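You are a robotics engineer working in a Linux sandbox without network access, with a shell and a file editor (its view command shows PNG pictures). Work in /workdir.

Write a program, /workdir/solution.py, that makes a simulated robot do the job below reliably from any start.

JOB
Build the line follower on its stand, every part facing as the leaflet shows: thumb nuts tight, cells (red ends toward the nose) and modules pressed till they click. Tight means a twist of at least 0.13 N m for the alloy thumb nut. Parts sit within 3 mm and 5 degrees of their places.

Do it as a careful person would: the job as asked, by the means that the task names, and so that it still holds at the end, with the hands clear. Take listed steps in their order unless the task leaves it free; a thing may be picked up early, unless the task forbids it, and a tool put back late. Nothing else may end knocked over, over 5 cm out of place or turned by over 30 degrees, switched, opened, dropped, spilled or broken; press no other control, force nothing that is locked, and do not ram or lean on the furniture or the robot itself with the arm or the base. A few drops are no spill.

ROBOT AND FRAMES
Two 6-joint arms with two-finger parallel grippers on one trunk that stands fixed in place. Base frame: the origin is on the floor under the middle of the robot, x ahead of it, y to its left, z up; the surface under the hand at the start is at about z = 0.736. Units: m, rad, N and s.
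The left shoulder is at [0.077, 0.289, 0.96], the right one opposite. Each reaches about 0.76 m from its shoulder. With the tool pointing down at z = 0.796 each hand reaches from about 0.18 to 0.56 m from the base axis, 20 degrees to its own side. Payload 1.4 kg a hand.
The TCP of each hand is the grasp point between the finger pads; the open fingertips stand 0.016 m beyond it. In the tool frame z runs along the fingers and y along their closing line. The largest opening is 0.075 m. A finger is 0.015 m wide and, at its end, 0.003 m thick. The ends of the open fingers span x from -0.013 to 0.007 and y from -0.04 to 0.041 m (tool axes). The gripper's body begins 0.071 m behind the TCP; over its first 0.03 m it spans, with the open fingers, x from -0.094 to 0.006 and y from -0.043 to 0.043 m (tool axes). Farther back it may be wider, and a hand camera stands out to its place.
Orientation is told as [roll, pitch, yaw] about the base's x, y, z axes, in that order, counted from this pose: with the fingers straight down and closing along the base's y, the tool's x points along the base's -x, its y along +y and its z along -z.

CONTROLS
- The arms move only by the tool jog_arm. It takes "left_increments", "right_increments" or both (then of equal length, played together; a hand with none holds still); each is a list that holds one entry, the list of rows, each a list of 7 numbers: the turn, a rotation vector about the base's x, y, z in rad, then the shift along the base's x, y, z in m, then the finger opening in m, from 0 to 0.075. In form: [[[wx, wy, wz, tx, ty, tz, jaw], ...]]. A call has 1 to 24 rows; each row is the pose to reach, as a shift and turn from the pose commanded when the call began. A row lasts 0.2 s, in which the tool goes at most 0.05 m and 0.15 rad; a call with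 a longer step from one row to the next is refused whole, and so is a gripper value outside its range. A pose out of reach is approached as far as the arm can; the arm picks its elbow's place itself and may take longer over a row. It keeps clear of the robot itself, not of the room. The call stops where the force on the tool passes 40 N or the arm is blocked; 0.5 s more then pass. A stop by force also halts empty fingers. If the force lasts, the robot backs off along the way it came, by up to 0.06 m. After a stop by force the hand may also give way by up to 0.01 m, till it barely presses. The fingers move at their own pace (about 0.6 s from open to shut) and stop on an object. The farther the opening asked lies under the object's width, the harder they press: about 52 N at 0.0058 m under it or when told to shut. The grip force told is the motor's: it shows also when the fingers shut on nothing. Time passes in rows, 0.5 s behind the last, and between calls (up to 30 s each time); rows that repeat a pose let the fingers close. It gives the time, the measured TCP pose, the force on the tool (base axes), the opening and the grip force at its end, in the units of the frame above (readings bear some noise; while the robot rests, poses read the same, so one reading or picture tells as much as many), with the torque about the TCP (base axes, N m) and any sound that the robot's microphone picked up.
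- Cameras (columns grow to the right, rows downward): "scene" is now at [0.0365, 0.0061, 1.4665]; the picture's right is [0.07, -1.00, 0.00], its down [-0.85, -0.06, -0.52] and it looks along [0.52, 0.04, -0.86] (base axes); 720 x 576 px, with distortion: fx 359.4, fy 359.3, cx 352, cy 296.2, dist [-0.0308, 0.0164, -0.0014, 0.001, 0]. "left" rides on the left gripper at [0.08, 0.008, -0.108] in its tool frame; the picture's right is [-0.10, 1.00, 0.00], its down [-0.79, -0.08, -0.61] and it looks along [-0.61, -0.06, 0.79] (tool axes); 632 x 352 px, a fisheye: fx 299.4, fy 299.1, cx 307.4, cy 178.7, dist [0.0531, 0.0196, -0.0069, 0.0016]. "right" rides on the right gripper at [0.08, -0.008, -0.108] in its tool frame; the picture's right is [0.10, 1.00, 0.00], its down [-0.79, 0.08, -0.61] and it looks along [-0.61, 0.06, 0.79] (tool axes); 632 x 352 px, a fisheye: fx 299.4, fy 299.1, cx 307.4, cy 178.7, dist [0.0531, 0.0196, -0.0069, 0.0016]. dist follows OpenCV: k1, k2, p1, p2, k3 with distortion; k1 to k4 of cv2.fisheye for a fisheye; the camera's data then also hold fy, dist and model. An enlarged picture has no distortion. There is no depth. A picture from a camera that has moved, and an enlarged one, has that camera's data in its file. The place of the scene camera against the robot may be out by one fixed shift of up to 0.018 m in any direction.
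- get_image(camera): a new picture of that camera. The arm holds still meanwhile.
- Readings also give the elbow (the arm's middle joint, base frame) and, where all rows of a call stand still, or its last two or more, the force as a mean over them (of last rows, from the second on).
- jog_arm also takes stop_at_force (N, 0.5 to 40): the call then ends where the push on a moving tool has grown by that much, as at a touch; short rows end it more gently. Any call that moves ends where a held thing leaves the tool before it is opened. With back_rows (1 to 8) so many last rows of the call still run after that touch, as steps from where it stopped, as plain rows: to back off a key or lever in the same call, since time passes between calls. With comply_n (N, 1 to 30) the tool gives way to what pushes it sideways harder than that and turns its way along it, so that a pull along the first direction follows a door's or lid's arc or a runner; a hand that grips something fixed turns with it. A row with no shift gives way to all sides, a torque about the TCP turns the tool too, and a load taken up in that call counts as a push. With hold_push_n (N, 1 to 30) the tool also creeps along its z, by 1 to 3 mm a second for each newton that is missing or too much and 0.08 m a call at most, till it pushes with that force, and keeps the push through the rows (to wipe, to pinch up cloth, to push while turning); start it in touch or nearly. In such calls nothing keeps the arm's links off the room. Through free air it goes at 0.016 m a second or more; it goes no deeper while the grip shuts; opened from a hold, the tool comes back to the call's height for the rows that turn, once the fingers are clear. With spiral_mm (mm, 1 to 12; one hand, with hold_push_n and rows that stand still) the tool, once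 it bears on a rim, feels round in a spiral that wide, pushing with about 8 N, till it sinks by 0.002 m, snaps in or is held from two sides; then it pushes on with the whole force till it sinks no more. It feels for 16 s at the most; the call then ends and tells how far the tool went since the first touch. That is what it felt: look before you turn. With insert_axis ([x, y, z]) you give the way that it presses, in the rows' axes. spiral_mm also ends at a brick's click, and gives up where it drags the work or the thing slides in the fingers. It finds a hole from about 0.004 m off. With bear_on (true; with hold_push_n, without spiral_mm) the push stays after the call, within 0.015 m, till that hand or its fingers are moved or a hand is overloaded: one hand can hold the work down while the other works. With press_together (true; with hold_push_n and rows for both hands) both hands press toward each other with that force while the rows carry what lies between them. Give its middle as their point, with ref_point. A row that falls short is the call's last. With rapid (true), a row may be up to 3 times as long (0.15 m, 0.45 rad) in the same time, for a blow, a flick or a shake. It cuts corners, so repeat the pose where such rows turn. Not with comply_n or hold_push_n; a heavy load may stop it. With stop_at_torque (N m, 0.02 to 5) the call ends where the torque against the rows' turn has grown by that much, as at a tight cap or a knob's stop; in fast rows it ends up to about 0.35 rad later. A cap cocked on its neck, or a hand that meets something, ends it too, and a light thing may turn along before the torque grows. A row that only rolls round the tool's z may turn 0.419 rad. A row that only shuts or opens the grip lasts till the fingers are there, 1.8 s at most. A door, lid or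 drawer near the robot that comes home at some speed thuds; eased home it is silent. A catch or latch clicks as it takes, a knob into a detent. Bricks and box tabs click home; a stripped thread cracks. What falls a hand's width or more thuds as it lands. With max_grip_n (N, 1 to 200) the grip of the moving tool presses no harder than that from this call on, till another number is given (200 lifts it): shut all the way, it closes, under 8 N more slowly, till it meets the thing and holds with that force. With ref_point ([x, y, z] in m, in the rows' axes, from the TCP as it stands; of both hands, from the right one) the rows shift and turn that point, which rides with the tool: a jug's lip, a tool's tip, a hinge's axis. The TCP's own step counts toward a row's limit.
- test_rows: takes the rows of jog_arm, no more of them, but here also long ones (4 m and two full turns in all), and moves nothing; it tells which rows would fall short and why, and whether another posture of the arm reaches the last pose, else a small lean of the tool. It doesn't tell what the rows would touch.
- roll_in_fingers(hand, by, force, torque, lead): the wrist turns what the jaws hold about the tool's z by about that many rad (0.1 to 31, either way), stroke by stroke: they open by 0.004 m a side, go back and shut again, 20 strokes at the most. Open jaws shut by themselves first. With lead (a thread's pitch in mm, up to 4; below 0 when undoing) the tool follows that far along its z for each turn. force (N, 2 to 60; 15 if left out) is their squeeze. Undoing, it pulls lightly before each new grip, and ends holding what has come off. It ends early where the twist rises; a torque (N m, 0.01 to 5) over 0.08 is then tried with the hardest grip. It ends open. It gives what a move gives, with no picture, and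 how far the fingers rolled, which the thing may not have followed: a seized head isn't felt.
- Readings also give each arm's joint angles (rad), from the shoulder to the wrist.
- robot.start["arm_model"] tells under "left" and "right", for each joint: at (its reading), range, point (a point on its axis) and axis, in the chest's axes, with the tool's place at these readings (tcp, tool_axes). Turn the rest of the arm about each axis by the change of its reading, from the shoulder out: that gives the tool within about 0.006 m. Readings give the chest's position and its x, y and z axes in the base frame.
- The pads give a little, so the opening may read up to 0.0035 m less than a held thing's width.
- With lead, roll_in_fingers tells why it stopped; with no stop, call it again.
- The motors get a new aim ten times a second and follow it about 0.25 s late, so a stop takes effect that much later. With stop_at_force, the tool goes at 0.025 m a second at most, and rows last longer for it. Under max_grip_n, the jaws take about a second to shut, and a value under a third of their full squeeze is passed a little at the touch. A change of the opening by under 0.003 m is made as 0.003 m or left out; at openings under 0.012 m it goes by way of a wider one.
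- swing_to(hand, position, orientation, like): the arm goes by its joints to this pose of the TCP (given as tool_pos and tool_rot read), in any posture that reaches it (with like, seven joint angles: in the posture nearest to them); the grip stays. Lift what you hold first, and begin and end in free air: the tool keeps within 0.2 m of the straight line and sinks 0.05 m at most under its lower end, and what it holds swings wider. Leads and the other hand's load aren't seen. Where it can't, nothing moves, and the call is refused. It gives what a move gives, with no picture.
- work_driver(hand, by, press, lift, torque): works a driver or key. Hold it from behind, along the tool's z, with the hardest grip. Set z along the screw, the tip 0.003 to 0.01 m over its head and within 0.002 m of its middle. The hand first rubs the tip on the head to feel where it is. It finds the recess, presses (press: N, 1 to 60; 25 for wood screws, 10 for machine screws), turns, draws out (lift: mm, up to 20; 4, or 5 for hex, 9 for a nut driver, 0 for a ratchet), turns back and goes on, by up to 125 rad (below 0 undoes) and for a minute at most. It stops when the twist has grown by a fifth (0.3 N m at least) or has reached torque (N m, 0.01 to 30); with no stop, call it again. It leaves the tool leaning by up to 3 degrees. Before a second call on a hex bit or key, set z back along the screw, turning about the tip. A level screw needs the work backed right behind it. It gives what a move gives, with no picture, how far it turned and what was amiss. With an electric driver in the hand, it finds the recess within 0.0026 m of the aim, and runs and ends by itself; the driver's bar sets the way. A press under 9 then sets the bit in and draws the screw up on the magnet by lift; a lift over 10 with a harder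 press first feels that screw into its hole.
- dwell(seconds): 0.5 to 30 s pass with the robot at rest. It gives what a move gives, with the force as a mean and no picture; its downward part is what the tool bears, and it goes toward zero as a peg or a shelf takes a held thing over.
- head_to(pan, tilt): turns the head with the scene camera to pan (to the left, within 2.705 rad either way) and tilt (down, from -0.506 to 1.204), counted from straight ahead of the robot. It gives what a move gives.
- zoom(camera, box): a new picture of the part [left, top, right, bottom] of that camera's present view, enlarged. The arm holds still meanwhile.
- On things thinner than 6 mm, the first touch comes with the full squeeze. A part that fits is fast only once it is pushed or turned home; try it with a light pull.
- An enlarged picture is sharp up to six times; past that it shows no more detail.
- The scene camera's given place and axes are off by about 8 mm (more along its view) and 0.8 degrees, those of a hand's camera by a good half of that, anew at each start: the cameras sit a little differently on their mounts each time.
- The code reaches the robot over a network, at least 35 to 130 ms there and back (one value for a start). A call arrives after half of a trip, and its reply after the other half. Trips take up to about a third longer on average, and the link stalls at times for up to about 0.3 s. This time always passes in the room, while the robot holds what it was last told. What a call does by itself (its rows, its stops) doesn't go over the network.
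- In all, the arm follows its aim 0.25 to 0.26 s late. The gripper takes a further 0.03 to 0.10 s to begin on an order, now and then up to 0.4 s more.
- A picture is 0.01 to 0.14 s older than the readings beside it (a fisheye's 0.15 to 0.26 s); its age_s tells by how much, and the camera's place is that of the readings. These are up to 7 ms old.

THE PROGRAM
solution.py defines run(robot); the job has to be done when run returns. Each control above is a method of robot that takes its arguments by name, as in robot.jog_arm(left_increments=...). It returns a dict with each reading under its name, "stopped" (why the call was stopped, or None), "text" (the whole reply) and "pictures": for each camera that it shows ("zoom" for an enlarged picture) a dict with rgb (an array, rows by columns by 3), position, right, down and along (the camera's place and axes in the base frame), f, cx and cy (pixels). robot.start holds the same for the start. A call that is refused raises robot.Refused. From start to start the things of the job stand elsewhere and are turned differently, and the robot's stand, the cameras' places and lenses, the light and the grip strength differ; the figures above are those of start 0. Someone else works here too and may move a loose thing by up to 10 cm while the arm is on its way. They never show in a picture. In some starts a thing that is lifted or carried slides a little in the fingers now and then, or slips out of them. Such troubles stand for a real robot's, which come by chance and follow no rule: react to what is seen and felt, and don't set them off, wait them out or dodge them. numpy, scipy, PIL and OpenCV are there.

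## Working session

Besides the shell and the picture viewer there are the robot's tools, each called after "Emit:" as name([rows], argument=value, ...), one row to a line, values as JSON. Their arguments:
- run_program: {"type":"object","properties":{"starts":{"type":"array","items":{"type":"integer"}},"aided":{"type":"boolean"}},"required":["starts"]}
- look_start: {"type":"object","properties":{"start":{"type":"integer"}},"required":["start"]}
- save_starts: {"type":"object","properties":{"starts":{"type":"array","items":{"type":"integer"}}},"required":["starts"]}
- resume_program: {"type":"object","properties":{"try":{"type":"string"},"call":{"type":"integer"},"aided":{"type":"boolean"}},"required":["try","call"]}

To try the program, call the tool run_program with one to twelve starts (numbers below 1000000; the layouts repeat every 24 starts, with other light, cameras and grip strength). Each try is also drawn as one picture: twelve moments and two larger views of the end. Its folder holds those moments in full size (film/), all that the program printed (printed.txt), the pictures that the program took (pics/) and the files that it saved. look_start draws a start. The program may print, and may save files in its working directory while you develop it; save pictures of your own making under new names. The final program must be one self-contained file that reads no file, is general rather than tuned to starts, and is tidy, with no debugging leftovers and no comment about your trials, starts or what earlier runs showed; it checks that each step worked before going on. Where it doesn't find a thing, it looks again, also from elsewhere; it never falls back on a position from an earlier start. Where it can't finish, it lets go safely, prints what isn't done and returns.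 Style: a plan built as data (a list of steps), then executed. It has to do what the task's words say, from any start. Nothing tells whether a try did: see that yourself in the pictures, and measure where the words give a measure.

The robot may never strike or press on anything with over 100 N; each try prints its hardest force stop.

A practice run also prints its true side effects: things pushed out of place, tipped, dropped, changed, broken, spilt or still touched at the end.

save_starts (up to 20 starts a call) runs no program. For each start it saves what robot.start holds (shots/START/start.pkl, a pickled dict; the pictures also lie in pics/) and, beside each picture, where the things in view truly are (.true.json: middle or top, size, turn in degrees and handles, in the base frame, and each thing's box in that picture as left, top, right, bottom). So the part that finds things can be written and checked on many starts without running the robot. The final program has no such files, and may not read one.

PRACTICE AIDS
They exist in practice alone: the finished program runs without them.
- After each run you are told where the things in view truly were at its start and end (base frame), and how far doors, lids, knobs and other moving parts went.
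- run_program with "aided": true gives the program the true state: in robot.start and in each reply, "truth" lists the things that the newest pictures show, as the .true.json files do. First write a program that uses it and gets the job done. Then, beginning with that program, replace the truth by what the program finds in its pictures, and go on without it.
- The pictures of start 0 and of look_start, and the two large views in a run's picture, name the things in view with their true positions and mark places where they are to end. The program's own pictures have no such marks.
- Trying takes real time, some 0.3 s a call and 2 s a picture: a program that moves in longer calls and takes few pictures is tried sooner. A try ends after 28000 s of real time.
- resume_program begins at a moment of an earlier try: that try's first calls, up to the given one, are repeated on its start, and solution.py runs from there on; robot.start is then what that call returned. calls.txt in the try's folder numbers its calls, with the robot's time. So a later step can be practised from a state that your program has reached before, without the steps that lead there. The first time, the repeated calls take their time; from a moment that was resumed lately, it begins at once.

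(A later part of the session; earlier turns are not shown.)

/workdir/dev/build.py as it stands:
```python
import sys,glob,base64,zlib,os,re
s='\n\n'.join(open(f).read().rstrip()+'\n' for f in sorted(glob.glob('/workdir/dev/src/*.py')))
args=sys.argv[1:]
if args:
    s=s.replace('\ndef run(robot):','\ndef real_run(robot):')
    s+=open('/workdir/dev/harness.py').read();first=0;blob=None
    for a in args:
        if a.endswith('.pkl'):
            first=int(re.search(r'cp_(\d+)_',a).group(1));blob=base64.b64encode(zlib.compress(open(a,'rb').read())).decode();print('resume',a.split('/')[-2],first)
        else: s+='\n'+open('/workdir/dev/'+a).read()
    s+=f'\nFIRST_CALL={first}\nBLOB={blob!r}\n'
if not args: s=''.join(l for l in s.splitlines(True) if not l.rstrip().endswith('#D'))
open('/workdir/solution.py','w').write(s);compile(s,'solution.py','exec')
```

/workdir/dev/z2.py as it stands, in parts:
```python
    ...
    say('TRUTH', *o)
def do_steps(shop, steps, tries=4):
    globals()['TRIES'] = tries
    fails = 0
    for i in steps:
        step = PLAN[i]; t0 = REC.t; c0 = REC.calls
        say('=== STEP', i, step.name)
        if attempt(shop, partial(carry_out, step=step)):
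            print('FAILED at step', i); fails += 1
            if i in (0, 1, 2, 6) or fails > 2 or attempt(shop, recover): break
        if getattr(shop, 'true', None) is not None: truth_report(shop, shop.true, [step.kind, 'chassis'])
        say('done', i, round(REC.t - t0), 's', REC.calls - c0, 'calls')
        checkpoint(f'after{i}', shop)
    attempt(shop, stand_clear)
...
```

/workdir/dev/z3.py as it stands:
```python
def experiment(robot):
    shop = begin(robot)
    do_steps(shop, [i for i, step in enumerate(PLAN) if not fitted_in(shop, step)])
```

```bash
cd /workdir; cat dev/src/l_fit.py
```

```text
# ----------------------------------------------------------------------------
# Fitting a held part to its seat
# ----------------------------------------------------------------------------

ABOVE_GATE = 3.2 * MM
SHOULDER = np.eye(6)[1]
PRESSES = (19, 26, 31, 35, 37)
PRESSED_AT = {"range sensor": (3.9, 0, 30), "driver": (0, -3, 11)}
FEELING = np.array([(0, 0), (1.2, 0), (-1.2, 0), (0, 0.6), (0, -0.6), (2.2, 0)]) * MM


@dataclass(frozen=True)
class Gate:
    """A narrow place on a part's way down (mm and degrees): how high above the seat it is, how far
    the part may be off there along x and y and turned about each axis, how far aside it is best led,
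    how far below it the part has surely passed, by how much the part seems farther off than it is,
    how much of a benefit of the doubt its height gets after each vain try, and on which side a wall guides it."""
    height: float
    play: tuple
    turns: tuple
    aside: tuple = (0, 0)
    through: float = 1.8
    beyond: float = 0.5
    benefit: float = 0.0
    wall: tuple = (0, 0)

    def gauge(self, slant):
        """What counts is how far a part is from the slanted line along which it will be dipped."""
        skew = np.eye(6)
        skew[3:5, 5] = -slant[:2]
        return skew / np.r_[np.radians(self.turns), np.multiply([*self.play, 2.0], MM)][:, None]


def height_over(hand, goal):
    middle = hand.held.solid.middle
    return apply(hand.load, middle)[2] - apply(goal, middle)[2]


def watch(shop, hand):
    """Look at the held part near its seat, where there is no room to make up for a big slide."""
    hold = hand.hold
    inspect(shop, hand)
    slide = difference(hand.hold, hold)
    if norm(slide[:3]) > 6 * DEG or norm(slide[3:]) > 4 * MM:
        raise Trouble(f"the {hand.held.kind} has slid in the fingers")


def line_up(shop, hand, target, point, gauge):
    """Bring the held part to a pose: roughly at first, and finely once the camera has seen it close by."""
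    for _ in range(3):
        hand.settle(target @ inverse(hand.hold), point, gauge / 3, 2)
        watch(shop, hand)
        miss = twist_of(target @ inverse(hand.load), point)
        say('  line up', fmt(miss), gauge @ miss)  #D
        if norm(miss[3:]) < 5 * MM:
            break
    hand.settle(target @ inverse(hand.hold), point, gauge, 8)
    say('  lined  ', gauge @ twist_of(target @ inverse(hand.load), point))  #D


def rub(hand, target, point, gate, width):
    """Let a part that bears lightly on a rim wander round a pose below it, so that it can drop in."""
    angles = np.arange(1, 15) * np.pi / 3.5
    sizes = width * np.minimum(1, np.linspace(4, 0.5, len(angles)))
    twists = [np.r_[0, 0, 0.5 * gate.turns[2] * DEG * np.sin(1.5 * angle), MM * np.cos(angle), MM * np.sin(angle), 0]
              for angle in angles]
    path = [hand.joints(motion(size * twist, point) @ target @ inverse(hand.hold))
            for size, twist in zip(sizes, twists)]
    hand.send(hand.aims_along(hand.q, [*path, hand.joints(target @ inverse(hand.hold))])[0])


def dip(hand, point, fall, depth):
    """Lower a point by a fall and slowly on by a depth, with the shoulder alone: so its way is known best."""
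    turns = (fall + depth * np.array([0, 0.45, 1, 1])) / -hand.calibration.jacobian(hand.q, point)[5, 1]
    hand.send(list(hand.aim_for(hand.q + np.outer(turns, SHOULDER), SHOULDER)))


def dipping_line(hand, point):
    """How a point moves when the shoulder alone lifts it by one unit."""
    swing = hand.calibration.jacobian(hand.q, point)[3:, 1]
    return swing / swing[2]


def touch_stud(shop, hand, top):
    """Set a nut on top of its stud, a little aside: that tells how far it is from the camera, as no picture does."""
    for side in SIDES * 2:
        rest = shift(*side * 4 * MM * unit(hand.pose[:3, 1] * [1, 1, 0])) @ top
        start = shift(*6 * MM * dipping_line(hand, rest[:3, 3])) @ rest @ inverse(hand.hold)
        hand.approach(start)
        hand.settle(start, rest[:3, 3], np.diag(1 / np.r_[0.05, 0.05, 0.1, 1.5 * MM, 1.5 * MM, 3 * MM]))
        dip(hand, rest[:3, 3], height_over(hand, top), 9 * MM)
        watch(shop, hand)
        sight = hand.load[:3, 3] - hand.camera[:3, 3]
        felt = shift(*-height_over(hand, top) * sight / sight[2]) @ hand.load
        touched = 2 * MM < norm((felt - top)[:2, 3]) < 6.5 * MM
        say('  touched', touched, fmt(difference(hand.load, top)), fmt(difference(felt, top))[3:], hand.force)  #D
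        if touched:
            hand.hold = hand.first_hold = inverse(hand.pose) @ felt
            return
        hand.follow(hand.line(shift(z=8 * MM - height_over(hand, top)) @ hand.pose, 0.002))
    raise Trouble("the thumb nut does not meet its stud")


def pass_gates(shop, hand, goal, gates, floor=0.0):
    """Lead the held part through the last of some gates, and through the others whenever it is above them."""
    *upper, gate = gates
    sight = unit((apply(hand.load, hand.held.solid.middle) - hand.camera[:3, 3]) * [1, 1, 0])
    way = shift(*(gate.aside + gate.beyond * sight[:2]) * MM) @ goal
    height, ready = gate.height * MM, gate.height * MM + ABOVE_GATE
    point = apply(way, hand.held.solid.middle * [1, 1, 0]) + height * UP
    depth = min(height - floor + 0.5 * MM, 4.5 * MM)
    mark = height - min(0.4 * depth, gate.through * MM)

    def passed():
        astray = norm(twist_of(hand.load @ inverse(way), point)[3:5])
        return height_over(hand, goal) < mark and astray < 5.5 * MM

    for toward, across in FEELING:
        if not passed() and height_over(hand, goal) < ready - 2 * MM:
            hand.follow(hand.line(shift(z=ready + MM - height_over(hand, goal)) @ hand.pose, 0.002))
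        if upper and height_over(hand, goal) > ready + 2.5 * MM:
            pass_gates(shop, hand, goal, upper, ready)
        if passed():
            return
        slant, offset = dipping_line(hand, point), toward * sight + across * np.cross(UP, sight)
        start = shift(*(offset + height * UP + ABOVE_GATE * slant)) @ way
        if height_over(hand, start) > 2.5 * MM:
            hand.approach(start @ inverse(hand.hold))
        line_up(shop, hand, start, point, gate.gauge(slant))
        dip(hand, point, height_over(hand, goal) - height, depth)
        say('  dipped', fmt(difference(hand.load, goal)), 'gate', gate.height, hand.force)  #D
        if height_over(hand, goal) > height - 0.75 * depth:
            watch(shop, hand)
            say('  seen  ', fmt(difference(hand.load, goal)))  #D
        for width in (1.5, 3):
            if not passed():
                rub(hand, shift(*np.multiply(gate.wall, width * MM), height - depth) @ way, point, gate, width)
                watch(shop, hand)
                say('  rubbed', fmt(difference(hand.load, goal)))  #D
        mark += gate.benefit * MM
    if not passed():
        raise Trouble(f"the {hand.held.kind} does not go into its seat")


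def press(hand, point, force):
    hand.bear_down(point, force * np.array([0.3, 0.6, 0.85, 1, 1, 1, 1, 0.6, 0.25, 0]))


def press_home(shop, hand, goal, gates):
    """Press harder and harder until the part clicks, and then once more, as its seat may have a second catch."""
    for force in PRESSES:
        clicked = hand.clicks
        press(hand, apply(hand.load, hand.held.solid.middle), force)
        say('  pressed', force, hand.clicks, fmt(difference(hand.load, goal)), hand.force)  #D
        if clicked:
            return
        if not hand.clicks:
            inspect(shop, hand)
            miss = difference(hand.load, goal)
            say('  seen  ', fmt(miss))  #D
            if norm(miss[3:5]) > 1.1 * MM or norm(miss[:3]) > 4 * DEG:
                hand.follow(hand.line(shift(z=gates[-1].height * MM + ABOVE_GATE - miss[5]) @ hand.pose, 0.002))
                pass_gates(shop, hand, goal, gates)


def prodding_pose(shop, part, point):
    """The hand and the pose, as upright as may be, in which the fingertips stand on a point of a part."""
    azimuths = (0, np.pi) if part.kind == "range sensor" else np.arange(12) * np.pi / 6
    turns = np.array([rot_z(azimuth) @ rot_y(lean * DEG) @ rot_x(cant * DEG) @ TOOL_DOWN
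                      for azimuth in azimuths for lean in range(-30, 31, 10) for cant in (-12, 0, 12)])
    tools, terrain = frame(turns, point - turns @ TIP), shop.terrain(part)
    grips = Grips(tools, *np.outer([PROD, 0, PROD], np.ones(len(tools))))
    askew = 20 * tools[:, 2, 1] ** 2 - Terrain([part.body]).clearance(apply(tools, opened(FINGERTIPS, PROD)), 2) / MM
    costs = {hand: holds(hand, tools[None], grips, terrain, care=12)[0][0] + askew + (hand is not shop.working)
             for hand in shop.hands}
    hand = min(costs, key=lambda hand: costs[hand].min())
    if not np.isfinite(costs[hand].min()):
        raise Trouble(f"the {part.kind} cannot be pressed from above")
    return hand, tools[costs[hand].argmin()]


def press_from_above(shop, part, goal):
    """Where the pads slide before a part clicks, the fingertips are set on top of it; gives the hand that did it."""
    spot = np.array(PRESSED_AT.get(part.kind, (0, 0, 10))) * MM
    hand, tool = prodding_pose(shop, part, apply(goal, spot))
    hand.jaw, hand.clicks = PROD, 0
    shop.travel(hand, hand.joints(shift(z=HOVER + 0.01) @ tool))
    guesses = [shift(z=height * MM) @ goal for height in (2, 7)]
    if not locate(shop, hand, part, guesses, goal) or norm((part.middle - apply(goal, part.solid.middle))[:2]) > 3 * MM:
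        raise Trouble(f"the {part.kind} does not lie in the mouth of its seat")
    point = apply(part.pose, spot)
    tool = shift(*(point - apply(tool, TIP))) @ tool
    tool = shift(z=-Terrain([part.body]).clearance(apply(tool, opened(FINGERTIPS, PROD)))) @ tool
    hand.approach(shift(z=3 * MM) @ tool)
    hand.settle(shift(z=3 * MM) @ tool, point, np.diag(1 / np.r_[0.05, 0.05, 0.05, MM, MM, 2 * MM]))
    hand.approach(shift(z=-MM) @ tool)
    for force in PRESSES:
        clicked = hand.clicks
        press(hand, point, force)
        say('  prodded', force, hand.clicks, fmt(difference(hand.pose, tool)), hand.force)  #D
        if clicked:
            break
    withdraw(hand)
    if not hand.clicks:
        raise Trouble(f"the {part.kind} does not click")
    return hand


def bed_down(shop, hand, goal, gates):
    """Rub a part down that hangs a little above its seat; if that lifts it out, it is led in again.

    It may be let go only when it is nearer to its seat than to its last gate, as it could still be resting on that.
    """
    for width in (1.5, 3, 1.5):
        if height_over(hand, goal) > 1.5 * MM:
            rub(hand, shift(z=-1.5 * MM) @ goal, apply(goal, hand.held.solid.middle), gates[-1], width)
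            inspect(shop, hand)
            say('  bedded', fmt(difference(hand.load, goal)), hand.force)  #D
            pass_gates(shop, hand, goal, gates)
    if height_over(hand, goal) > gates[-1].height * MM / 2:
        raise Trouble(f"the {hand.held.kind} does not go all the way down")


def insert(shop, hand, goal, gates):
    """Lead the held part down through its gates until it rests."""
    margin = 0.014 + 2 * np.sqrt(hand.calibration.doubt(hand.joints(goal @ inverse(hand.hold)))[5, 5])
    above = shift(*gates[0].aside * np.full(2, MM), gates[0].height * MM + margin) @ goal
    shop.travel(hand, hand.joints(above @ inverse(hand.hold)))
    inspect(shop, hand, 0.2)
    if hand.held.thread:
        touch_stud(shop, hand, shift(z=gates[0].height * MM) @ goal)
    hand.clicks = 0
    pass_gates(shop, hand, goal, gates)
    if height_over(hand, goal) > 1.5 * MM:
        hand.approach(shift(z=-0.5 * MM) @ goal @ inverse(hand.hold))
    say('  down', fmt(difference(hand.load, goal)), hand.force)  #D
```

```bash
cd /workdir/dev; sed -i 's/def do_steps(shop, steps, tries=4)/def do_steps(shop, steps, tries=7)/' z2.py; python build.py z2.py z3.py; wc -l ../solution.py; free -m
```

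```text
3235 ../solution.py
               total        used        free      shared  buff/cache   available
Mem:            3984         435        3406          13         435        3549
Swap:              0           0           0
```

Emit:
run_program(starts=[8,12,13,22,14,173,102,15], aided=true)

```text
start 8: the program ran to its end; ended at 1852 s after 1010 calls; force stops 0; side effects: none; picture: runs/068_start8/film.png
truly, at the start (base frame, m): drive unit middle [0.507, 0.421, 0.777], turned -84.0 degrees; drive unit middle [0.517, 0.321, 0.777], turned -84.0 degrees; clamp bar middle [0.461, 0.493, 0.76], turned -84.0 degrees; upper deck middle [0.615, -0.159, 0.761], turned -84.0 degrees; lithium cell middle [0.426, 0.56, 0.742], turned -106.0 degrees; line sensor middle [0.491, -0.077, 0.752], turned 140.0 degrees; lithium cell middle [0.43, 0.304, 0.754], turned -84.0 degrees; line sensor middle [0.674, -0.166, 0.752], turned -123.0 degrees; alloy thumb nut middle [0.61, 0.192, 0.751], turned -132.0 degrees; alloy thumb nut middle [0.422, 0.131, 0.751], turned 170.0 degrees; alloy thumb nut middle [0.431, -0.101, 0.751], turned -157.0 degrees; controller board middle [0.674, -0.346, 0.739], turned 136.0 degrees; driver module middle [0.518, -0.36, 0.739], turned -53.0 degrees; buzzer module middle [0.369, 0.043, 0.742], turned 178.0 degrees; range sensor middle [0.397, -0.228, 0.741], turned 162.0 degrees
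truly, at the end (base frame, m): drive unit middle [0.574, -0.006, 0.781], turned 95.0 degrees; drive unit middle [0.493, -0.013, 0.781], turned -85.0 degrees; clamp bar middle [0.533, -0.009, 0.796], turned 98.0 degrees; upper deck middle [0.524, 0.093, 0.803], turned -84.0 degrees; lithium cell middle [0.506, 0.09, 0.78], turned -85.0 degrees; line sensor middle [0.54, 0.22, 0.778], turned 96.0 degrees; line sensor middle [0.482, 0.215, 0.778], turned 95.0 degrees; alloy thumb nut middle [0.529, 0.032, 0.808], turned 152.0 degrees; alloy thumb nut middle [0.517, 0.152, 0.808], turned -27.0 degrees; alloy thumb nut middle [0.533, -0.009, 0.805], turned -40.0 degrees; controller board middle [0.526, 0.064, 0.811], turned -84.0 degrees; driver module middle [0.524, 0.095, 0.813], turned -84.0 degrees; buzzer module middle [0.521, 0.124, 0.813], turned -84.0 degrees; range sensor middle [0.514, 0.182, 0.787], turned -84.0 degrees
TROUBLE the clamp bar has slid in the fingers
calls 1010 sim 1852 real 2450

start 12: the program ran to its end; ended at 1455 s after 792 calls; force stops 0; side effects: none; picture: runs/068_start12/film.png
truly, at the start (base frame, m): drive unit middle [0.47, 0.47, 0.778], turned -82.0 degrees; drive unit middle [0.484, 0.371, 0.778], turned -82.0 degrees; clamp bar middle [0.422, 0.541, 0.761], turned -82.0 degrees; upper deck middle [0.598, -0.106, 0.762], turned -82.0 degrees; lithium cell middle [0.395, 0.635, 0.743], turned 73.0 degrees; line sensor middle [0.446, -0.031, 0.753], turned -82.0 degrees; lithium cell middle [0.587, 0.363, 0.755], turned 76.0 degrees; line sensor middle [0.651, -0.199, 0.753], turned -152.0 degrees; alloy thumb nut middle [0.594, 0.145, 0.752], turned -96.0 degrees; alloy thumb nut middle [0.513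, -0.158, 0.752], turned -167.0 degrees; alloy thumb nut middle [0.367, -0.098, 0.74], turned -113.0 degrees; controller board middle [0.412, -0.262, 0.749], turned -88.0 degrees; driver module middle [0.569, -0.238, 0.755], turned -52.0 degrees; buzzer module middle [0.556, -0.177, 0.755], turned -75.0 degrees; range sensor middle [0.483, -0.277, 0.754], turned -78.0 degrees
truly, at the end (base frame, m): drive unit middle [0.552, 0.047, 0.782], turned 98.0 degrees; drive unit middle [0.471, 0.035, 0.782], turned -82.0 degrees; clamp bar middle [0.511, 0.041, 0.797], turned -80.0 degrees; upper deck middle [0.498, 0.141, 0.804], turned -82.0 degrees; lithium cell middle [0.515, 0.144, 0.781], turned -82.0 degrees; line sensor middle [0.509, 0.271, 0.78], turned -82.0 degrees; lithium cell middle [0.48, 0.14, 0.781], turned -82.0 degrees; line sensor middle [0.451, 0.263, 0.78], turned 98.0 degrees; alloy thumb nut middle [0.489, 0.201, 0.809], turned -136.0 degrees; alloy thumb nut middle [0.506, 0.083, 0.809], turned 175.0 degrees; alloy thumb nut middle [0.511, 0.041, 0.806], turned 70.0 degrees; controller board middle [0.501, 0.113, 0.812], turned -82.0 degrees; driver module middle [0.497, 0.143, 0.814], turned -82.0 degrees; buzzer module middle [0.493, 0.172, 0.815], turned -82.0 degrees; range sensor middle [0.485, 0.231, 0.788], turned -82.0 degrees
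TROUBLE the thumb nut is no longer where it was
TROUBLE the driver is no longer where it was
calls 792 sim 1454 real 2024

start 13: the program ran to its end; ended at 1706 s after 915 calls; force stops 0; side effects: none; picture: runs/068_start13/film.png
truly, at the start (base frame, m): drive unit middle [0.625, 0.2, 0.79], turned -101.0 degrees; drive unit middle [0.605, 0.102, 0.79], turned -101.0 degrees; clamp bar middle [0.603, 0.283, 0.773], turned -101.0 degrees; upper deck middle [0.555, -0.385, 0.774], turned -101.0 degrees; lithium cell middle [0.437, -0.033, 0.767], turned -89.0 degrees; line sensor middle [0.434, -0.283, 0.765], turned 94.0 degrees; lithium cell middle [0.512, 0.088, 0.767], turned 65.0 degrees; line sensor middle [0.359, -0.152, 0.753], turned 131.0 degrees; alloy thumb nut middle [0.566, -0.287, 0.764], turned 103.0 degrees; alloy thumb nut middle [0.475, -0.408, 0.764], turned 96.0 degrees; alloy thumb nut middle [0.387, -0.556, 0.752], turned -94.0 degrees; controller board middle [0.507, -0.573, 0.752], turned -89.0 degrees; driver module middle [0.317, -0.515, 0.755], turned -116.0 degrees; buzzer module middle [0.368, -0.363, 0.767], turned 140.0 degrees; range sensor middle [0.337, -0.266, 0.754], turned 88.0 degrees; robot chassis middle [0.545, -0.107, 0.795], turned -101.0 degrees
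truly, at the end (base frame, m): drive unit middle [0.563, -0.227, 0.794], turned 79.0 degrees; drive unit middle [0.483, -0.21, 0.794], turned -102.0 degrees; clamp bar middle [0.523, -0.218, 0.809], turned -102.0 degrees; upper deck middle [0.543, -0.119, 0.816], turned -101.0 degrees; lithium cell middle [0.56, -0.122, 0.793], turned -101.0 degrees; line sensor middle [0.596, 0.0, 0.791], turned 78.0 degrees; lithium cell middle [0.526, -0.115, 0.793], turned -101.0 degrees; line sensor middle [0.539, 0.011, 0.791], turned -100.0 degrees; alloy thumb nut middle [0.531, -0.177, 0.821], turned 53.0 degrees; alloy thumb nut middle [0.523, -0.218, 0.818], turned -24.0 degrees; alloy thumb nut middle [0.555, -0.059, 0.821], turned -73.0 degrees; controller board middle [0.537, -0.147, 0.824], turned -100.0 degrees; driver module middle [0.543, -0.117, 0.826], turned -101.0 degrees; buzzer module middle [0.549, -0.088, 0.827], turned 79.0 degrees; range sensor middle [0.561, -0.03, 0.8], turned -101.0 degrees
TROUBLE the thumb nut is no longer where it was
TROUBLE the fingers do not get round the thumb nut
TROUBLE the line sensor does not lie in the mouth of its seat
TROUBLE the line sensor does not lie in the mouth of its seat
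calls 915 sim 1706 real 2308

start 22: the program ran to its end; ended at 1577 s after 822 calls; force stops 0; side effects: none; picture: runs/068_start22/film.png
truly, at the start (base frame, m): drive unit middle [0.503, 0.325, 0.786], turned -83.0 degrees; drive unit middle [0.515, 0.226, 0.786], turned -83.0 degrees; clamp bar middle [0.457, 0.397, 0.768], turned -83.0 degrees; upper deck middle [0.622, -0.253, 0.77], turned -83.0 degrees; lithium cell middle [0.378, 0.373, 0.763], turned 111.0 degrees; line sensor middle [0.471, -0.175, 0.761], turned -83.0 degrees; lithium cell middle [0.428, 0.207, 0.763], turned -83.0 degrees; line sensor middle [0.497, -0.472, 0.749], turned 124.0 degrees; alloy thumb nut middle [0.659, -0.065, 0.759], turned -131.0 degrees; alloy thumb nut middle [0.711, -0.223, 0.759], turned 149.0 degrees; alloy thumb nut middle [0.325, -0.032, 0.747], turned 124.0 degrees; controller board middle [0.569, -0.452, 0.748], turned -53.0 degrees; driver module middle [0.413, -0.065, 0.763], turned 1.0 degrees; buzzer module middle [0.679, -0.393, 0.763], turned -94.0 degrees; range sensor middle [0.382, -0.203, 0.75], turned -119.0 degrees; robot chassis middle [0.524, 0.008, 0.791], turned -83.0 degrees
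truly, at the end (base frame, m): drive unit middle [0.579, -0.1, 0.79], turned 97.0 degrees; drive unit middle [0.498, -0.11, 0.79], turned -83.0 degrees; clamp bar middle [0.538, -0.105, 0.805], turned 96.0 degrees; upper deck middle [0.525, -0.003, 0.812], turned -82.0 degrees; lithium cell middle [0.543, -0.001, 0.789], turned -83.0 degrees; line sensor middle [0.539, 0.125, 0.787], turned 97.0 degrees; lithium cell middle [0.508, -0.006, 0.789], turned -83.0 degrees; line sensor middle [0.481, 0.118, 0.787], turned 98.0 degrees; alloy thumb nut middle [0.538, -0.105, 0.814], turned -142.0 degrees; alloy thumb nut middle [0.518, 0.056, 0.816], turned -10.0 degrees; alloy thumb nut middle [0.533, -0.063, 0.816], turned 145.0 degrees; controller board middle [0.529, -0.032, 0.82], turned -82.0 degrees; driver module middle [0.525, -0.001, 0.822], turned -82.0 degrees; buzzer module middle [0.521, 0.028, 0.822], turned -83.0 degrees; range sensor middle [0.514, 0.086, 0.796], turned -83.0 degrees
calls 822 sim 1577 real 2045

start 14: the program ran to its end; ended at 1336 s after 732 calls; force stops 0; side effects: none; picture: runs/068_start14/film.png
truly, at the start (base frame, m): drive unit middle [0.53, 0.259, 0.783], turned -92.0 degrees; drive unit middle [0.526, 0.159, 0.783], turned -92.0 degrees; clamp bar middle [0.495, 0.337, 0.765], turned -92.0 degrees; upper deck middle [0.555, -0.331, 0.767], turned -92.0 degrees; lithium cell middle [0.611, 0.275, 0.759], turned 99.0 degrees; line sensor middle [0.614, -0.244, 0.757], turned 73.0 degrees; lithium cell middle [0.437, 0.154, 0.759], turned -92.0 degrees; line sensor middle [0.396, -0.292, 0.757], turned 2.0 degrees; alloy thumb nut middle [0.407, -0.125, 0.756], turned -168.0 degrees; alloy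 thumb nut middle [0.324, -0.164, 0.744], turned -118.0 degrees; alloy thumb nut middle [0.64, -0.312, 0.756], turned 157.0 degrees; controller board middle [0.408, -0.48, 0.757], turned 136.0 degrees; driver module middle [0.491, -0.466, 0.759], turned -48.0 degrees; buzzer module middle [0.335, -0.313, 0.747], turned -156.0 degrees; range sensor middle [0.547, -0.506, 0.751], turned -90.0 degrees; robot chassis middle [0.5, -0.057, 0.787], turned -92.0 degrees
truly, at the end (base frame, m): drive unit middle [0.538, -0.173, 0.787], turned 88.0 degrees; drive unit middle [0.456, -0.17, 0.786], turned -92.0 degrees; clamp bar middle [0.497, -0.171, 0.802], turned -93.0 degrees; upper deck middle [0.5, -0.069, 0.809], turned -91.0 degrees; lithium cell middle [0.482, -0.068, 0.785], turned -92.0 degrees; line sensor middle [0.475, 0.058, 0.784], turned 88.0 degrees; lithium cell middle [0.517, -0.07, 0.785], turned -92.0 degrees; line sensor middle [0.533, 0.056, 0.784], turned 88.0 degrees; alloy thumb nut middle [0.502, -0.009, 0.813], turned -165.0 degrees; alloy thumb nut middle [0.496, -0.171, 0.811], turned 87.0 degrees; alloy thumb nut middle [0.498, -0.129, 0.813], turned 147.0 degrees; controller board middle [0.498, -0.098, 0.817], turned -91.0 degrees; driver module middle [0.5, -0.067, 0.819], turned -91.0 degrees; buzzer module middle [0.5, -0.038, 0.819], turned -92.0 degrees; range sensor middle [0.503, 0.021, 0.792], turned -93.0 degrees
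TROUBLE the drive unit is no longer where it was
calls 732 sim 1336 real 1882

start 173: the program ran to its end; ended at 1438 s after 761 calls; force stops 0; side effects: none; picture: runs/068_start173/film.png
truly, at the start (base frame, m): drive unit middle [0.511, 0.385, 0.788], turned -87.0 degrees; drive unit middle [0.516, 0.285, 0.788], turned -87.0 degrees; clamp bar middle [0.47, 0.46, 0.771], turned -87.0 degrees; upper deck middle [0.586, -0.201, 0.773], turned -87.0 degrees; lithium cell middle [0.374, 0.367, 0.765], turned 135.0 degrees; line sensor middle [0.643, -0.069, 0.763], turned -170.0 degrees; lithium cell middle [0.607, 0.117, 0.765], turned 60.0 degrees; line sensor middle [0.45, -0.265, 0.763], turned 32.0 degrees; alloy thumb nut middle [0.636, -0.109, 0.762], turned -32.0 degrees; alloy thumb nut middle [0.366, -0.11, 0.75], turned 22.0 degrees; alloy thumb nut middle [0.526, -0.395, 0.75], turned 18.0 degrees; controller board middle [0.502, -0.226, 0.763], turned -167.0 degrees; driver module middle [0.587, -0.312, 0.765], turned -141.0 degrees; buzzer module middle [0.324, -0.287, 0.752], turned 39.0 degrees; range sensor middle [0.422, -0.366, 0.764], turned -97.0 degrees
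truly, at the end (base frame, m): drive unit middle [0.554, -0.045, 0.792], turned 92.0 degrees; drive unit middle [0.472, -0.049, 0.792], turned -87.0 degrees; clamp bar middle [0.513, -0.047, 0.808], turned -86.0 degrees; upper deck middle [0.509, 0.055, 0.815], turned -87.0 degrees; lithium cell middle [0.526, 0.056, 0.791], turned -87.0 degrees; line sensor middle [0.531, 0.182, 0.79], turned 92.0 degrees; lithium cell middle [0.491, 0.054, 0.791], turned -87.0 degrees; line sensor middle [0.474, 0.179, 0.79], turned -87.0 degrees; alloy thumb nut middle [0.511, -0.005, 0.819], turned -68.0 degrees; alloy thumb nut middle [0.506, 0.115, 0.819], turned 15.0 degrees; alloy thumb nut middle [0.513, -0.047, 0.817], turned -134.0 degrees; controller board middle [0.51, 0.026, 0.823], turned -87.0 degrees; driver module middle [0.509, 0.057, 0.825], turned -88.0 degrees; buzzer module middle [0.508, 0.086, 0.825], turned -87.0 degrees; range sensor middle [0.504, 0.145, 0.798], turned -88.0 degrees
calls 761 sim 1438 real 2003

start 102: the program ran to its end; ended at 1503 s after 780 calls; force stops 0; side effects: none; picture: runs/068_start102/film.png
truly, at the start (base frame, m): drive unit middle [0.523, 0.401, 0.782], turned -85.0 degrees; drive unit middle [0.532, 0.301, 0.782], turned -85.0 degrees; clamp bar middle [0.479, 0.474, 0.764], turned -85.0 degrees; upper deck middle [0.621, -0.181, 0.766], turned -85.0 degrees; lithium cell middle [0.402, 0.137, 0.758], turned 81.0 degrees; line sensor middle [0.474, -0.114, 0.756], turned 27.0 degrees; lithium cell middle [0.61, 0.29, 0.758], turned 107.0 degrees; line sensor middle [0.398, -0.135, 0.744], turned -136.0 degrees; alloy thumb nut middle [0.65, -0.039, 0.755], turned -162.0 degrees;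 alloy thumb nut middle [0.377, -0.009, 0.743], turned -70.0 degrees; alloy thumb nut middle [0.444, -0.034, 0.755], turned -1.0 degrees; controller board middle [0.487, -0.351, 0.756], turned -112.0 degrees; driver module middle [0.534, -0.251, 0.758], turned 23.0 degrees; buzzer module middle [0.521, -0.166, 0.759], turned -117.0 degrees; range sensor middle [0.465, -0.221, 0.757], turned 144.0 degrees; robot chassis middle [0.533, 0.083, 0.787], turned -85.0 degrees
truly, at the end (base frame, m): drive unit middle [0.583, -0.027, 0.786], turned 95.0 degrees; drive unit middle [0.502, -0.034, 0.786], turned -85.0 degrees; clamp bar middle [0.541, -0.03, 0.801], turned -88.0 degrees; upper deck middle [0.534, 0.072, 0.808], turned -85.0 degrees; lithium cell middle [0.551, 0.073, 0.784], turned -86.0 degrees; line sensor middle [0.495, 0.195, 0.783], turned -85.0 degrees; lithium cell middle [0.517, 0.07, 0.784], turned -86.0 degrees; line sensor middle [0.553, 0.2, 0.783], turned -86.0 degrees; alloy thumb nut middle [0.542, -0.03, 0.81], turned -38.0 degrees; alloy thumb nut middle [0.529, 0.132, 0.812], turned -56.0 degrees; alloy thumb nut middle [0.539, 0.012, 0.812], turned -38.0 degrees; controller board middle [0.536, 0.043, 0.816], turned -85.0 degrees; driver module middle [0.534, 0.074, 0.818], turned -84.0 degrees; buzzer module middle [0.531, 0.103, 0.818], turned 95.0 degrees; range sensor middle [0.527, 0.162, 0.791], turned -86.0 degrees
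TROUBLE the driver is no longer where it was
calls 780 sim 1503 real 2086

start 15: the program ran to its end; ended at 1901 s after 942 calls; force stops 0; side effects: none; picture: runs/068_start15/film.png
truly, at the start (base frame, m): drive unit middle [0.491, 0.499, 0.782], turned -78.0 degrees; drive unit middle [0.511, 0.401, 0.782], turned -78.0 degrees; clamp bar middle [0.439, 0.567, 0.765], turned -79.0 degrees; upper deck middle [0.654, -0.068, 0.766], turned -79.0 degrees; lithium cell middle [0.357, 0.483, 0.759], turned -9.0 degrees; line sensor middle [0.535, 0.001, 0.757], turned -174.0 degrees; lithium cell middle [0.426, 0.376, 0.759], turned -79.0 degrees; line sensor middle [0.482, -0.147, 0.757], turned -15.0 degrees; alloy thumb nut middle [0.635, 0.154, 0.756], turned -15.0 degrees; alloy thumb nut middle [0.374, -0.043, 0.744], turned -6.0 degrees; alloy thumb nut middle [0.496, -0.276, 0.746], turned -7.0 degrees; controller board middle [0.632, -0.287, 0.745], turned -133.0 degrees; driver module middle [0.697, -0.238, 0.747], turned 9.0 degrees; buzzer module middle [0.743, -0.08, 0.759], turned -48.0 degrees; range sensor middle [0.431, -0.01, 0.751], turned -170.0 degrees; robot chassis middle [0.537, 0.185, 0.787], turned -79.0 degrees
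truly, at the end (base frame, m): drive unit middle [0.599, 0.082, 0.786], turned 101.0 degrees; drive unit middle [0.519, 0.066, 0.786], turned -79.0 degrees; clamp bar middle [0.559, 0.074, 0.801], turned -79.0 degrees; upper deck middle [0.539, 0.174, 0.808], turned -79.0 degrees; lithium cell middle [0.556, 0.177, 0.785], turned -78.0 degrees; line sensor middle [0.542, 0.303, 0.783], turned 101.0 degrees; lithium cell middle [0.522, 0.17, 0.785], turned -79.0 degrees; line sensor middle [0.485, 0.292, 0.783], turned 101.0 degrees; alloy thumb nut middle [0.527, 0.233, 0.813], turned -35.0 degrees; alloy thumb nut middle [0.559, 0.074, 0.81], turned -2.0 degrees; alloy thumb nut middle [0.551, 0.115, 0.813], turned -80.0 degrees; controller board middle [0.544, 0.146, 0.816], turned -79.0 degrees; driver module middle [0.539, 0.176, 0.818], turned -79.0 degrees; buzzer module middle [0.533, 0.205, 0.818], turned -79.0 degrees; range sensor middle [0.521, 0.262, 0.792], turned -78.0 degrees
TROUBLE the fingers have lost the thumb nut
TROUBLE the cell has slid in the fingers
TROUBLE the thumb nut is no longer where it was
calls 942 sim 1901 real 2663
```

```bash
cd /workdir; ls runs | tail -10; for r in runs/068_*; do echo $r; grep -h "touched" $r/log.txt | cut -c1-220; done
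```

```text
066_start9
067_start22
068_start102
068_start12
068_start13
068_start14
068_start15
068_start173
068_start22
068_start8
runs/068_start102
[169 323s]   touched True [-0.46 -1.45  0.06  1.05 -3.52 -1.79] [ 0.52 -3.59  0.  ] [ 2.82 -5.58  1.44]
[386 723s]   touched True [-0.29  0.28 -0.1   3.8   4.32  0.31] [3.64 4.44 0.  ] [-3.13 -7.7   2.53]
[463 877s]   touched True [-0.31  0.87 -0.34 -3.9  -2.28 -1.25] [-3.89 -2.11  0.  ] [-0.66 -0.88  3.29]
runs/068_start12
[140 256s]   touched True [-1.02  1.02  0.95  1.76  1.94 -0.79] [2.09 1.81 0.  ] [-4.5 -8.4  1.8]
[360 643s]   touched True [-1.26 -0.61  0.12 -0.29  3.63 -0.23] [-0.24  3.62  0.  ] [-1.61 -6.57  5.27]
[483 882s]   touched True [-0.73  0.15  0.36  0.74  3.1  -0.23] [0.87 3.05 0.  ] [-1.79 -4.73  3.18]
runs/068_start13
[187 341s]   touched True [-0.89 -0.4   0.07  3.66  4.78  0.2 ] [3.55 4.82 0.  ] [ 4.31 -9.25  1.89]
[378 687s]   touched True [ 0.69 -0.93  0.05 -3.45  3.29  0.52] [-3.42  3.26  0.  ] [ 4.07 -4.54  4.74]
[501 978s]   touched True [-1.24  0.03 -0.04  3.85  0.92 -0.32] [3.88 0.54 0.  ] [ 3.61 -7.79  3.59]
runs/068_start14
[208 375s]   touched True [-0.45 -0.12  0.12  3.31 -0.67 -0.75] [ 3.38 -1.12  0.  ] [ 2.82 -9.22  3.15]
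[368 657s]   touched True [-0.77 -0.36 -0.24 -2.19  3.39 -0.31] [-2.14  3.53  0.  ] [ 5.32 -6.44  3.27]
[473 863s]   touched True [-0.56 -0.52  0.47 -3.19  2.17 -0.38] [-3.14  2.27  0.  ] [ 2.33 -3.95  3.98]
runs/068_start15
[171 368s]   touched True [-0.47  0.79 -0.33 -4.2  -2.61 -0.64] [-4.24 -2.42  0.  ] [-3.37 -2.62  1.66]
[483 930s]   touched True [-0.21  0.52 -1.21  4.13  1.6  -0.27] [4.21 1.43 0.  ] [-0.74 -5.28  2.13]
[575 1135s]   touched True [-0.28  0.31  0.78 -3.57 -3.77 -0.41] [-3.62 -3.67  0.  ] [-2.57 -2.69  3.06]
runs/068_start173
[164 305s]   touched True [-0.61  0.12 -0.3   0.79 -3.45 -1.35] [ 0.18 -3.51  0.  ] [ 3.35 -7.61  2.46]
[364 668s]   touched True [-0.85  0.63 -0.78 -2.75 -2.64 -0.13] [-2.8  -2.58  0.  ] [-3.03 -6.68  3.57]
[471 886s]   touched True [-0.66 -0.73  0.2   3.68  3.44 -0.13] [3.76 3.2  0.  ] [ 2.01 -3.96  3.03]
runs/068_start22
[194 386s]   touched True [-1.35  0.17 -0.13 -3.4   2.62 -0.68] [-3.33  2.77  0.  ] [ 2.39 -3.43  3.  ]
[402 758s]   touched True [-0.96  0.2   0.05 -2.85 -2.79 -0.05] [-2.86 -2.78  0.  ] [-5.   -5.59  3.62]
[487 956s]   touched True [-0.45 -0.43  0.03 -4.33  3.04 -1.07] [-4.21  3.29  0.  ] [ 1.93 -5.5   3.57]
runs/068_start8
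[238 413s]   touched True [ 0.09 -0.03 -0.61 -0.98 -3.2  -1.09] [-1.3  -3.26  0.  ] [ 2.06 -5.07  3.48]
[447 825s]   touched True [-0.62 -0.06 -0.08 -1.75 -2.11 -0.25] [-1.85 -1.97  0.  ] [-2.87 -4.1   4.16]
[580 1091s]   touched True [-0.51  0.49  0.38  3.16 -2.95  0.64] [ 3.9  -2.63  0.  ] [-1.94 -3.79  3.65]
```

```bash
cd /workdir; grep -h "TRUTH" runs/068_start8/log.txt | cut -c1-260; cat dev/K; cat dev/L
```

```text
[80 177s] TRUTH drive [114.3 -40.2  36.5] y-0 t9 chass [ 0.9 -0.1 37.5] y-0 t0
[114 228s] TRUTH drive [114.7  40.2  36.5] y180 t63 drive [113.2 -41.   36.5] y-0 t9 chass [-0.1  0.  37.5] y-0 t0
[222 391s] TRUTH clamp [114.4  -1.   51.5] y180 t0 chass [-0.1  0.  37.5] y-0 t0
[333 620s] TRUTH thumb [114.4  -1.   60.5] y43 t0 chass [-0.1  0.  37.5] y-0 t0
[360 661s] TRUTH cell [11.8 17.9 35.5] y-0 t15 chass [-0.1  0.  37.5] y-0 t0
[400 752s] TRUTH cell [ 12.2 -17.3  35.5] y-1 t6 cell [11.8 17.9 35.5] y-0 t15 chass [-0.1  0.  37.5] y-0 t0
[428 795s] TRUTH deck [12.1  0.8 58.5] y-0 t0 chass [-0.1  0.  37.5] y-0 t0
[562 1067s] TRUTH thumb [-47.3   1.   63.5] y57 t0 thumb [114.4  -1.   60.5] y44 t0 chass [ 0.9 -0.1 37.5] y-0 t0
[709 1324s] TRUTH thumb [72.2 -0.5 63.5] y236 t0 thumb [-48.2   1.1  63.5] y57 t0 thumb [114.4  -1.   60.5] y44 t0 chass [-0.1  0.  37.5] y-0 t0
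[764 1419s] TRUTH buzze [-19.1   1.   68.5] y-0 t0 chass [-0.1  0.  37.5] y-0 t0
[807 1497s] TRUTH drive [ 9.1  1.1 68.5] y-0 t0 chass [-0.1  0.  37.5] y-0 t0
[875 1613s] TRUTH contr [40.1 -0.2 66.5] y-0 t0 chass [-0.1  0.  37.5] y-0 t0
[916 1688s] TRUTH range [-78.4   1.2  42.5] y-1 t0 chass [-0.1  0.  37.5] y-0 t0
[956 1760s] TRUTH line  [-113.6   30.1   33.5] y180 t0 chass [-0.1  0.  37.5] y-0 t0
[1007 1846s] TRUTH line  [-113.6   30.1   33.5] y180 t0 line  [-114.7  -28.1   33.5] y179 t0 chass [-0.1  0.  37.5] y-0 t0
#!/bin/bash
# K run [from] [to] : key lines
./L $1 150 | awk "/STEP ${2:-0}/,/STEP ${3:-99} /" | grep -E "STEP|start|stop |dipped|rubbed|pressed|done|TRUTH|TROUBLE|gripped|put down|slide|found off|SOUND"
#!/bin/bash
# L run [filter]
cat /workdir/runs/$1*/log.txt | sed 's/  */ /g; s/np.float64//g; s/array//g; s/\.\([0-9]\)[0-9]\{8,\}/.\1/g; s/\[ /[/g; s/ \]/]/g' | cut -c1-${2:-260}
```

```bash
cd /workdir/dev; for s in 8 12 13 22 14 173 102 15; do echo "--- $s"; ./L 068_start$s 140 | awk '/touched/{f=1} f&&/dipped|rubbed|seen|bedded| down/{print} / down/{f=0}' | sed 's/gate.*//' | cut -c1-90; done
```

```text
--- 8
[245 422s] dipped [0.72 1.74 0.16 0.91 -0.26 5.54] 
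[246 422s] seen [0.84 2.26 0.26 0.45 0.12 5.27]
[248 426s] rubbed [0.18 -0.4 -0.57 -0.08 -0.07 -0.51]
[248 426s] down [0.18 -0.4 -0.57 -0.08 -0.07 -0.51] [1.56 -7.2 -0.03]
[452 831s] dipped [-1.03 -0.26 -0.93 0.6 -0.57 6.21] 
[453 831s] seen [-0.74 0.04 -1. 0.48 -0.47 6.08]
[455 836s] rubbed [-0.05 -0.08 -0.7 -0.08 0.1 -0.]
[455 836s] down [-0.05 -0.08 -0.7 -0.08 0.1 -0.] [2.34 3.62 -2.16]
[592 1106s] dipped [-1.11 -0.17 2.49 -0.12 -0.23 1.52] 
[593 1107s] down [0. -0.13 -0.11 0.3 0.12 0.21] [3.78 6.96 0.49]
--- 12
[144 261s] dipped [-1.03 1.68 -0.36 0.12 0.58 6.02] 
[145 261s] seen [-0.98 1.97 -0.37 -0.02 0.48 5.93]
[147 266s] rubbed [0.22 0.06 -1.17 -0.35 -0.08 -0.48]
[147 266s] down [0.22 0.06 -1.17 -0.35 -0.08 -0.48] [3.61 5.39 -1.9]
[364 648s] dipped [-1.69 -0.48 -1.74 -0.32 0.12 0.43] 
[364 648s] down [-1.69 -0.48 -1.74 -0.32 0.12 0.43] [-1.42 -3.36 2.09]
[489 890s] dipped [-0.7 -0.28 1.15 -0.45 -0.51 3.] 
[490 891s] down [-0.23 -0.18 0.18 -0.39 -0.05 0.06] [3.47 7.4 3.23]
--- 13
[192 348s] dipped [-0.62 -0.71 0.82 -0.06 -0.91 -0.21] 
[192 348s] down [-0.62 -0.71 0.82 -0.06 -0.91 -0.21] [4.44 -8.37 -1.29]
[383 694s] dipped [0. 0.05 -0.2 0.3 -0.22 2.71] 
[384 695s] down [-0.16 -0.3 0.22 0.18 -0. -0.49] [0.1 -0.52 2.69]
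[506 985s] dipped [-1.98 0.03 -1.94 -0.15 -0.32 0.12] 
[506 985s] down [-1.98 0.03 -1.94 -0.15 -0.32 0.12] [3.48 -4.6 -0.06]
--- 22
[199 393s] dipped [-2.65 -0.47 -0.62 0.08 -1. 1.58] 
[200 394s] down [-0.07 0.12 0.38 -0.12 0.08 0.08] [-2.83 4.79 -1.9]
[407 765s] dipped [-0.35 -0.69 0.75 -0.37 -0.05 4.43] 
[408 765s] seen [-0.2 -0.55 0.76 -0.59 -0.45 4.28]
[409 767s] down [-0.2 -0.03 0.05 0.45 -0.17 0.33] [-0.58 -0.68 3.29]
[491 962s] dipped [-0.18 -0.31 -0.08 -0.84 1.45 6.54] 
[492 962s] seen [-0.21 -0.33 -0.05 -1.18 1.25 6.49]
[494 966s] rubbed [-0.21 -0.12 -0.62 0.06 -0.13 0.23]
[494 966s] down [-0.21 -0.12 -0.62 0.06 -0.13 0.23] [5.02 -5.86 0.78]
--- 14
[214 383s] dipped [-0.58 0.21 1.38 -0.06 0.81 5.59] 
[215 383s] seen [-0.54 0.15 1.3 -0.18 0.66 5.73]
[217 388s] rubbed [-0.19 0.03 -0.73 0.19 0.09 -0.18]
[217 388s] down [-0.19 0.03 -0.73 0.19 0.09 -0.18] [1.77 -4.83 -0.93]
[381 673s] dipped [-1.03 -0.68 -3.54 0.28 -0.57 1.64] 
[382 674s] down [0.36 0.09 -0.24 0.07 0.23 0.44] [-7.69 5.24 -0.28]
[478 870s] dipped [-0.96 -0.53 0.88 -0.14 -0.77 2.04] 
[479 871s] down [0.03 -0.1 0.1 -0.38 1.09 0.9] [-3.29 5.4 -1.87]
--- 173
[170 313s] dipped [-0.73 0.16 -1.91 -0.07 -0.06 5.2] 
[171 313s] seen [-0.73 0.16 -1.97 0.2 0.02 5.11]
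[173 318s] rubbed [-0.2 0.09 -0.8 0.02 0.2 0.14]
[173 318s] down [-0.2 0.09 -0.8 0.02 0.2 0.14] [2.75 -7.7 -1.84]
[369 675s] dipped [-0.78 0.31 -2.56 0.23 -0.57 5.19] 
[370 675s] seen [-1.12 0.36 -2.7 0.37 -0.33 5.52]
[372 679s] rubbed [0.43 0.21 -0.44 -0.11 0.17 0.16]
[372 679s] down [0.43 0.21 -0.44 -0.11 0.17 0.16] [1.19 1.96 -2.09]
[475 892s] dipped [-2.25 0.03 0.55 0.61 -0.81 1.1] 
[475 892s] down [-2.25 0.03 0.55 0.61 -0.81 1.1] [2.72 -3.94 0.53]
--- 102
[174 329s] dipped [-0.01 -1.37 -0.44 0.42 -0.83 5.31] 
[175 329s] seen [0.09 -1.21 -0.43 0.19 -0.43 5.91]
[177 334s] rubbed [-0.01 -0.66 0.07 -0.36 0.16 0.16]
[177 334s] down [-0.01 -0.66 0.07 -0.36 0.16 0.16] [3.26 -6.31 0.34]
[393 733s] dipped [-0.81 0.25 -0.28 -0.96 -0.98 2.58] 
[394 734s] down [-0.04 -0.03 0.26 -0.14 -0.14 -0.15] [2.47 9.23 0.09]
[470 887s] dipped [-0.38 0.47 -0.56 0.12 0.01 -0.43] 
[470 887s] down [-0.38 0.47 -0.56 0.12 0.01 -0.43] [-8.64 -7.42 0.16]
--- 15
[180 379s] dipped [-0.43 -1.05 2.17 0.32 -0.25 5.82] 
[181 379s] seen [-0.26 -1. 2.17 -0.2 -0.53 5.67]
[183 383s] rubbed [0.73 -0.12 -0.18 -0.31 0.2 -0.24]
[183 383s] down [0.73 -0.12 -0.18 -0.31 0.2 -0.24] [-0.24 -1.22 -4.02]
[489 938s] dipped [-1.51 0.38 -1.4 -0.55 -1.76 0.39] 
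[489 938s] down [-1.51 0.38 -1.4 -0.55 -1.76 0.39] [-2.32 -8.1 -0.11]
[581 1144s] dipped [-0.91 0.28 -0.77 -0.69 -0.91 -0.] 
[581 1144s] down [-0.91 0.28 -0.77 -0.69 -0.91 -0.] [-5.74 -3.75 -0.45]
```

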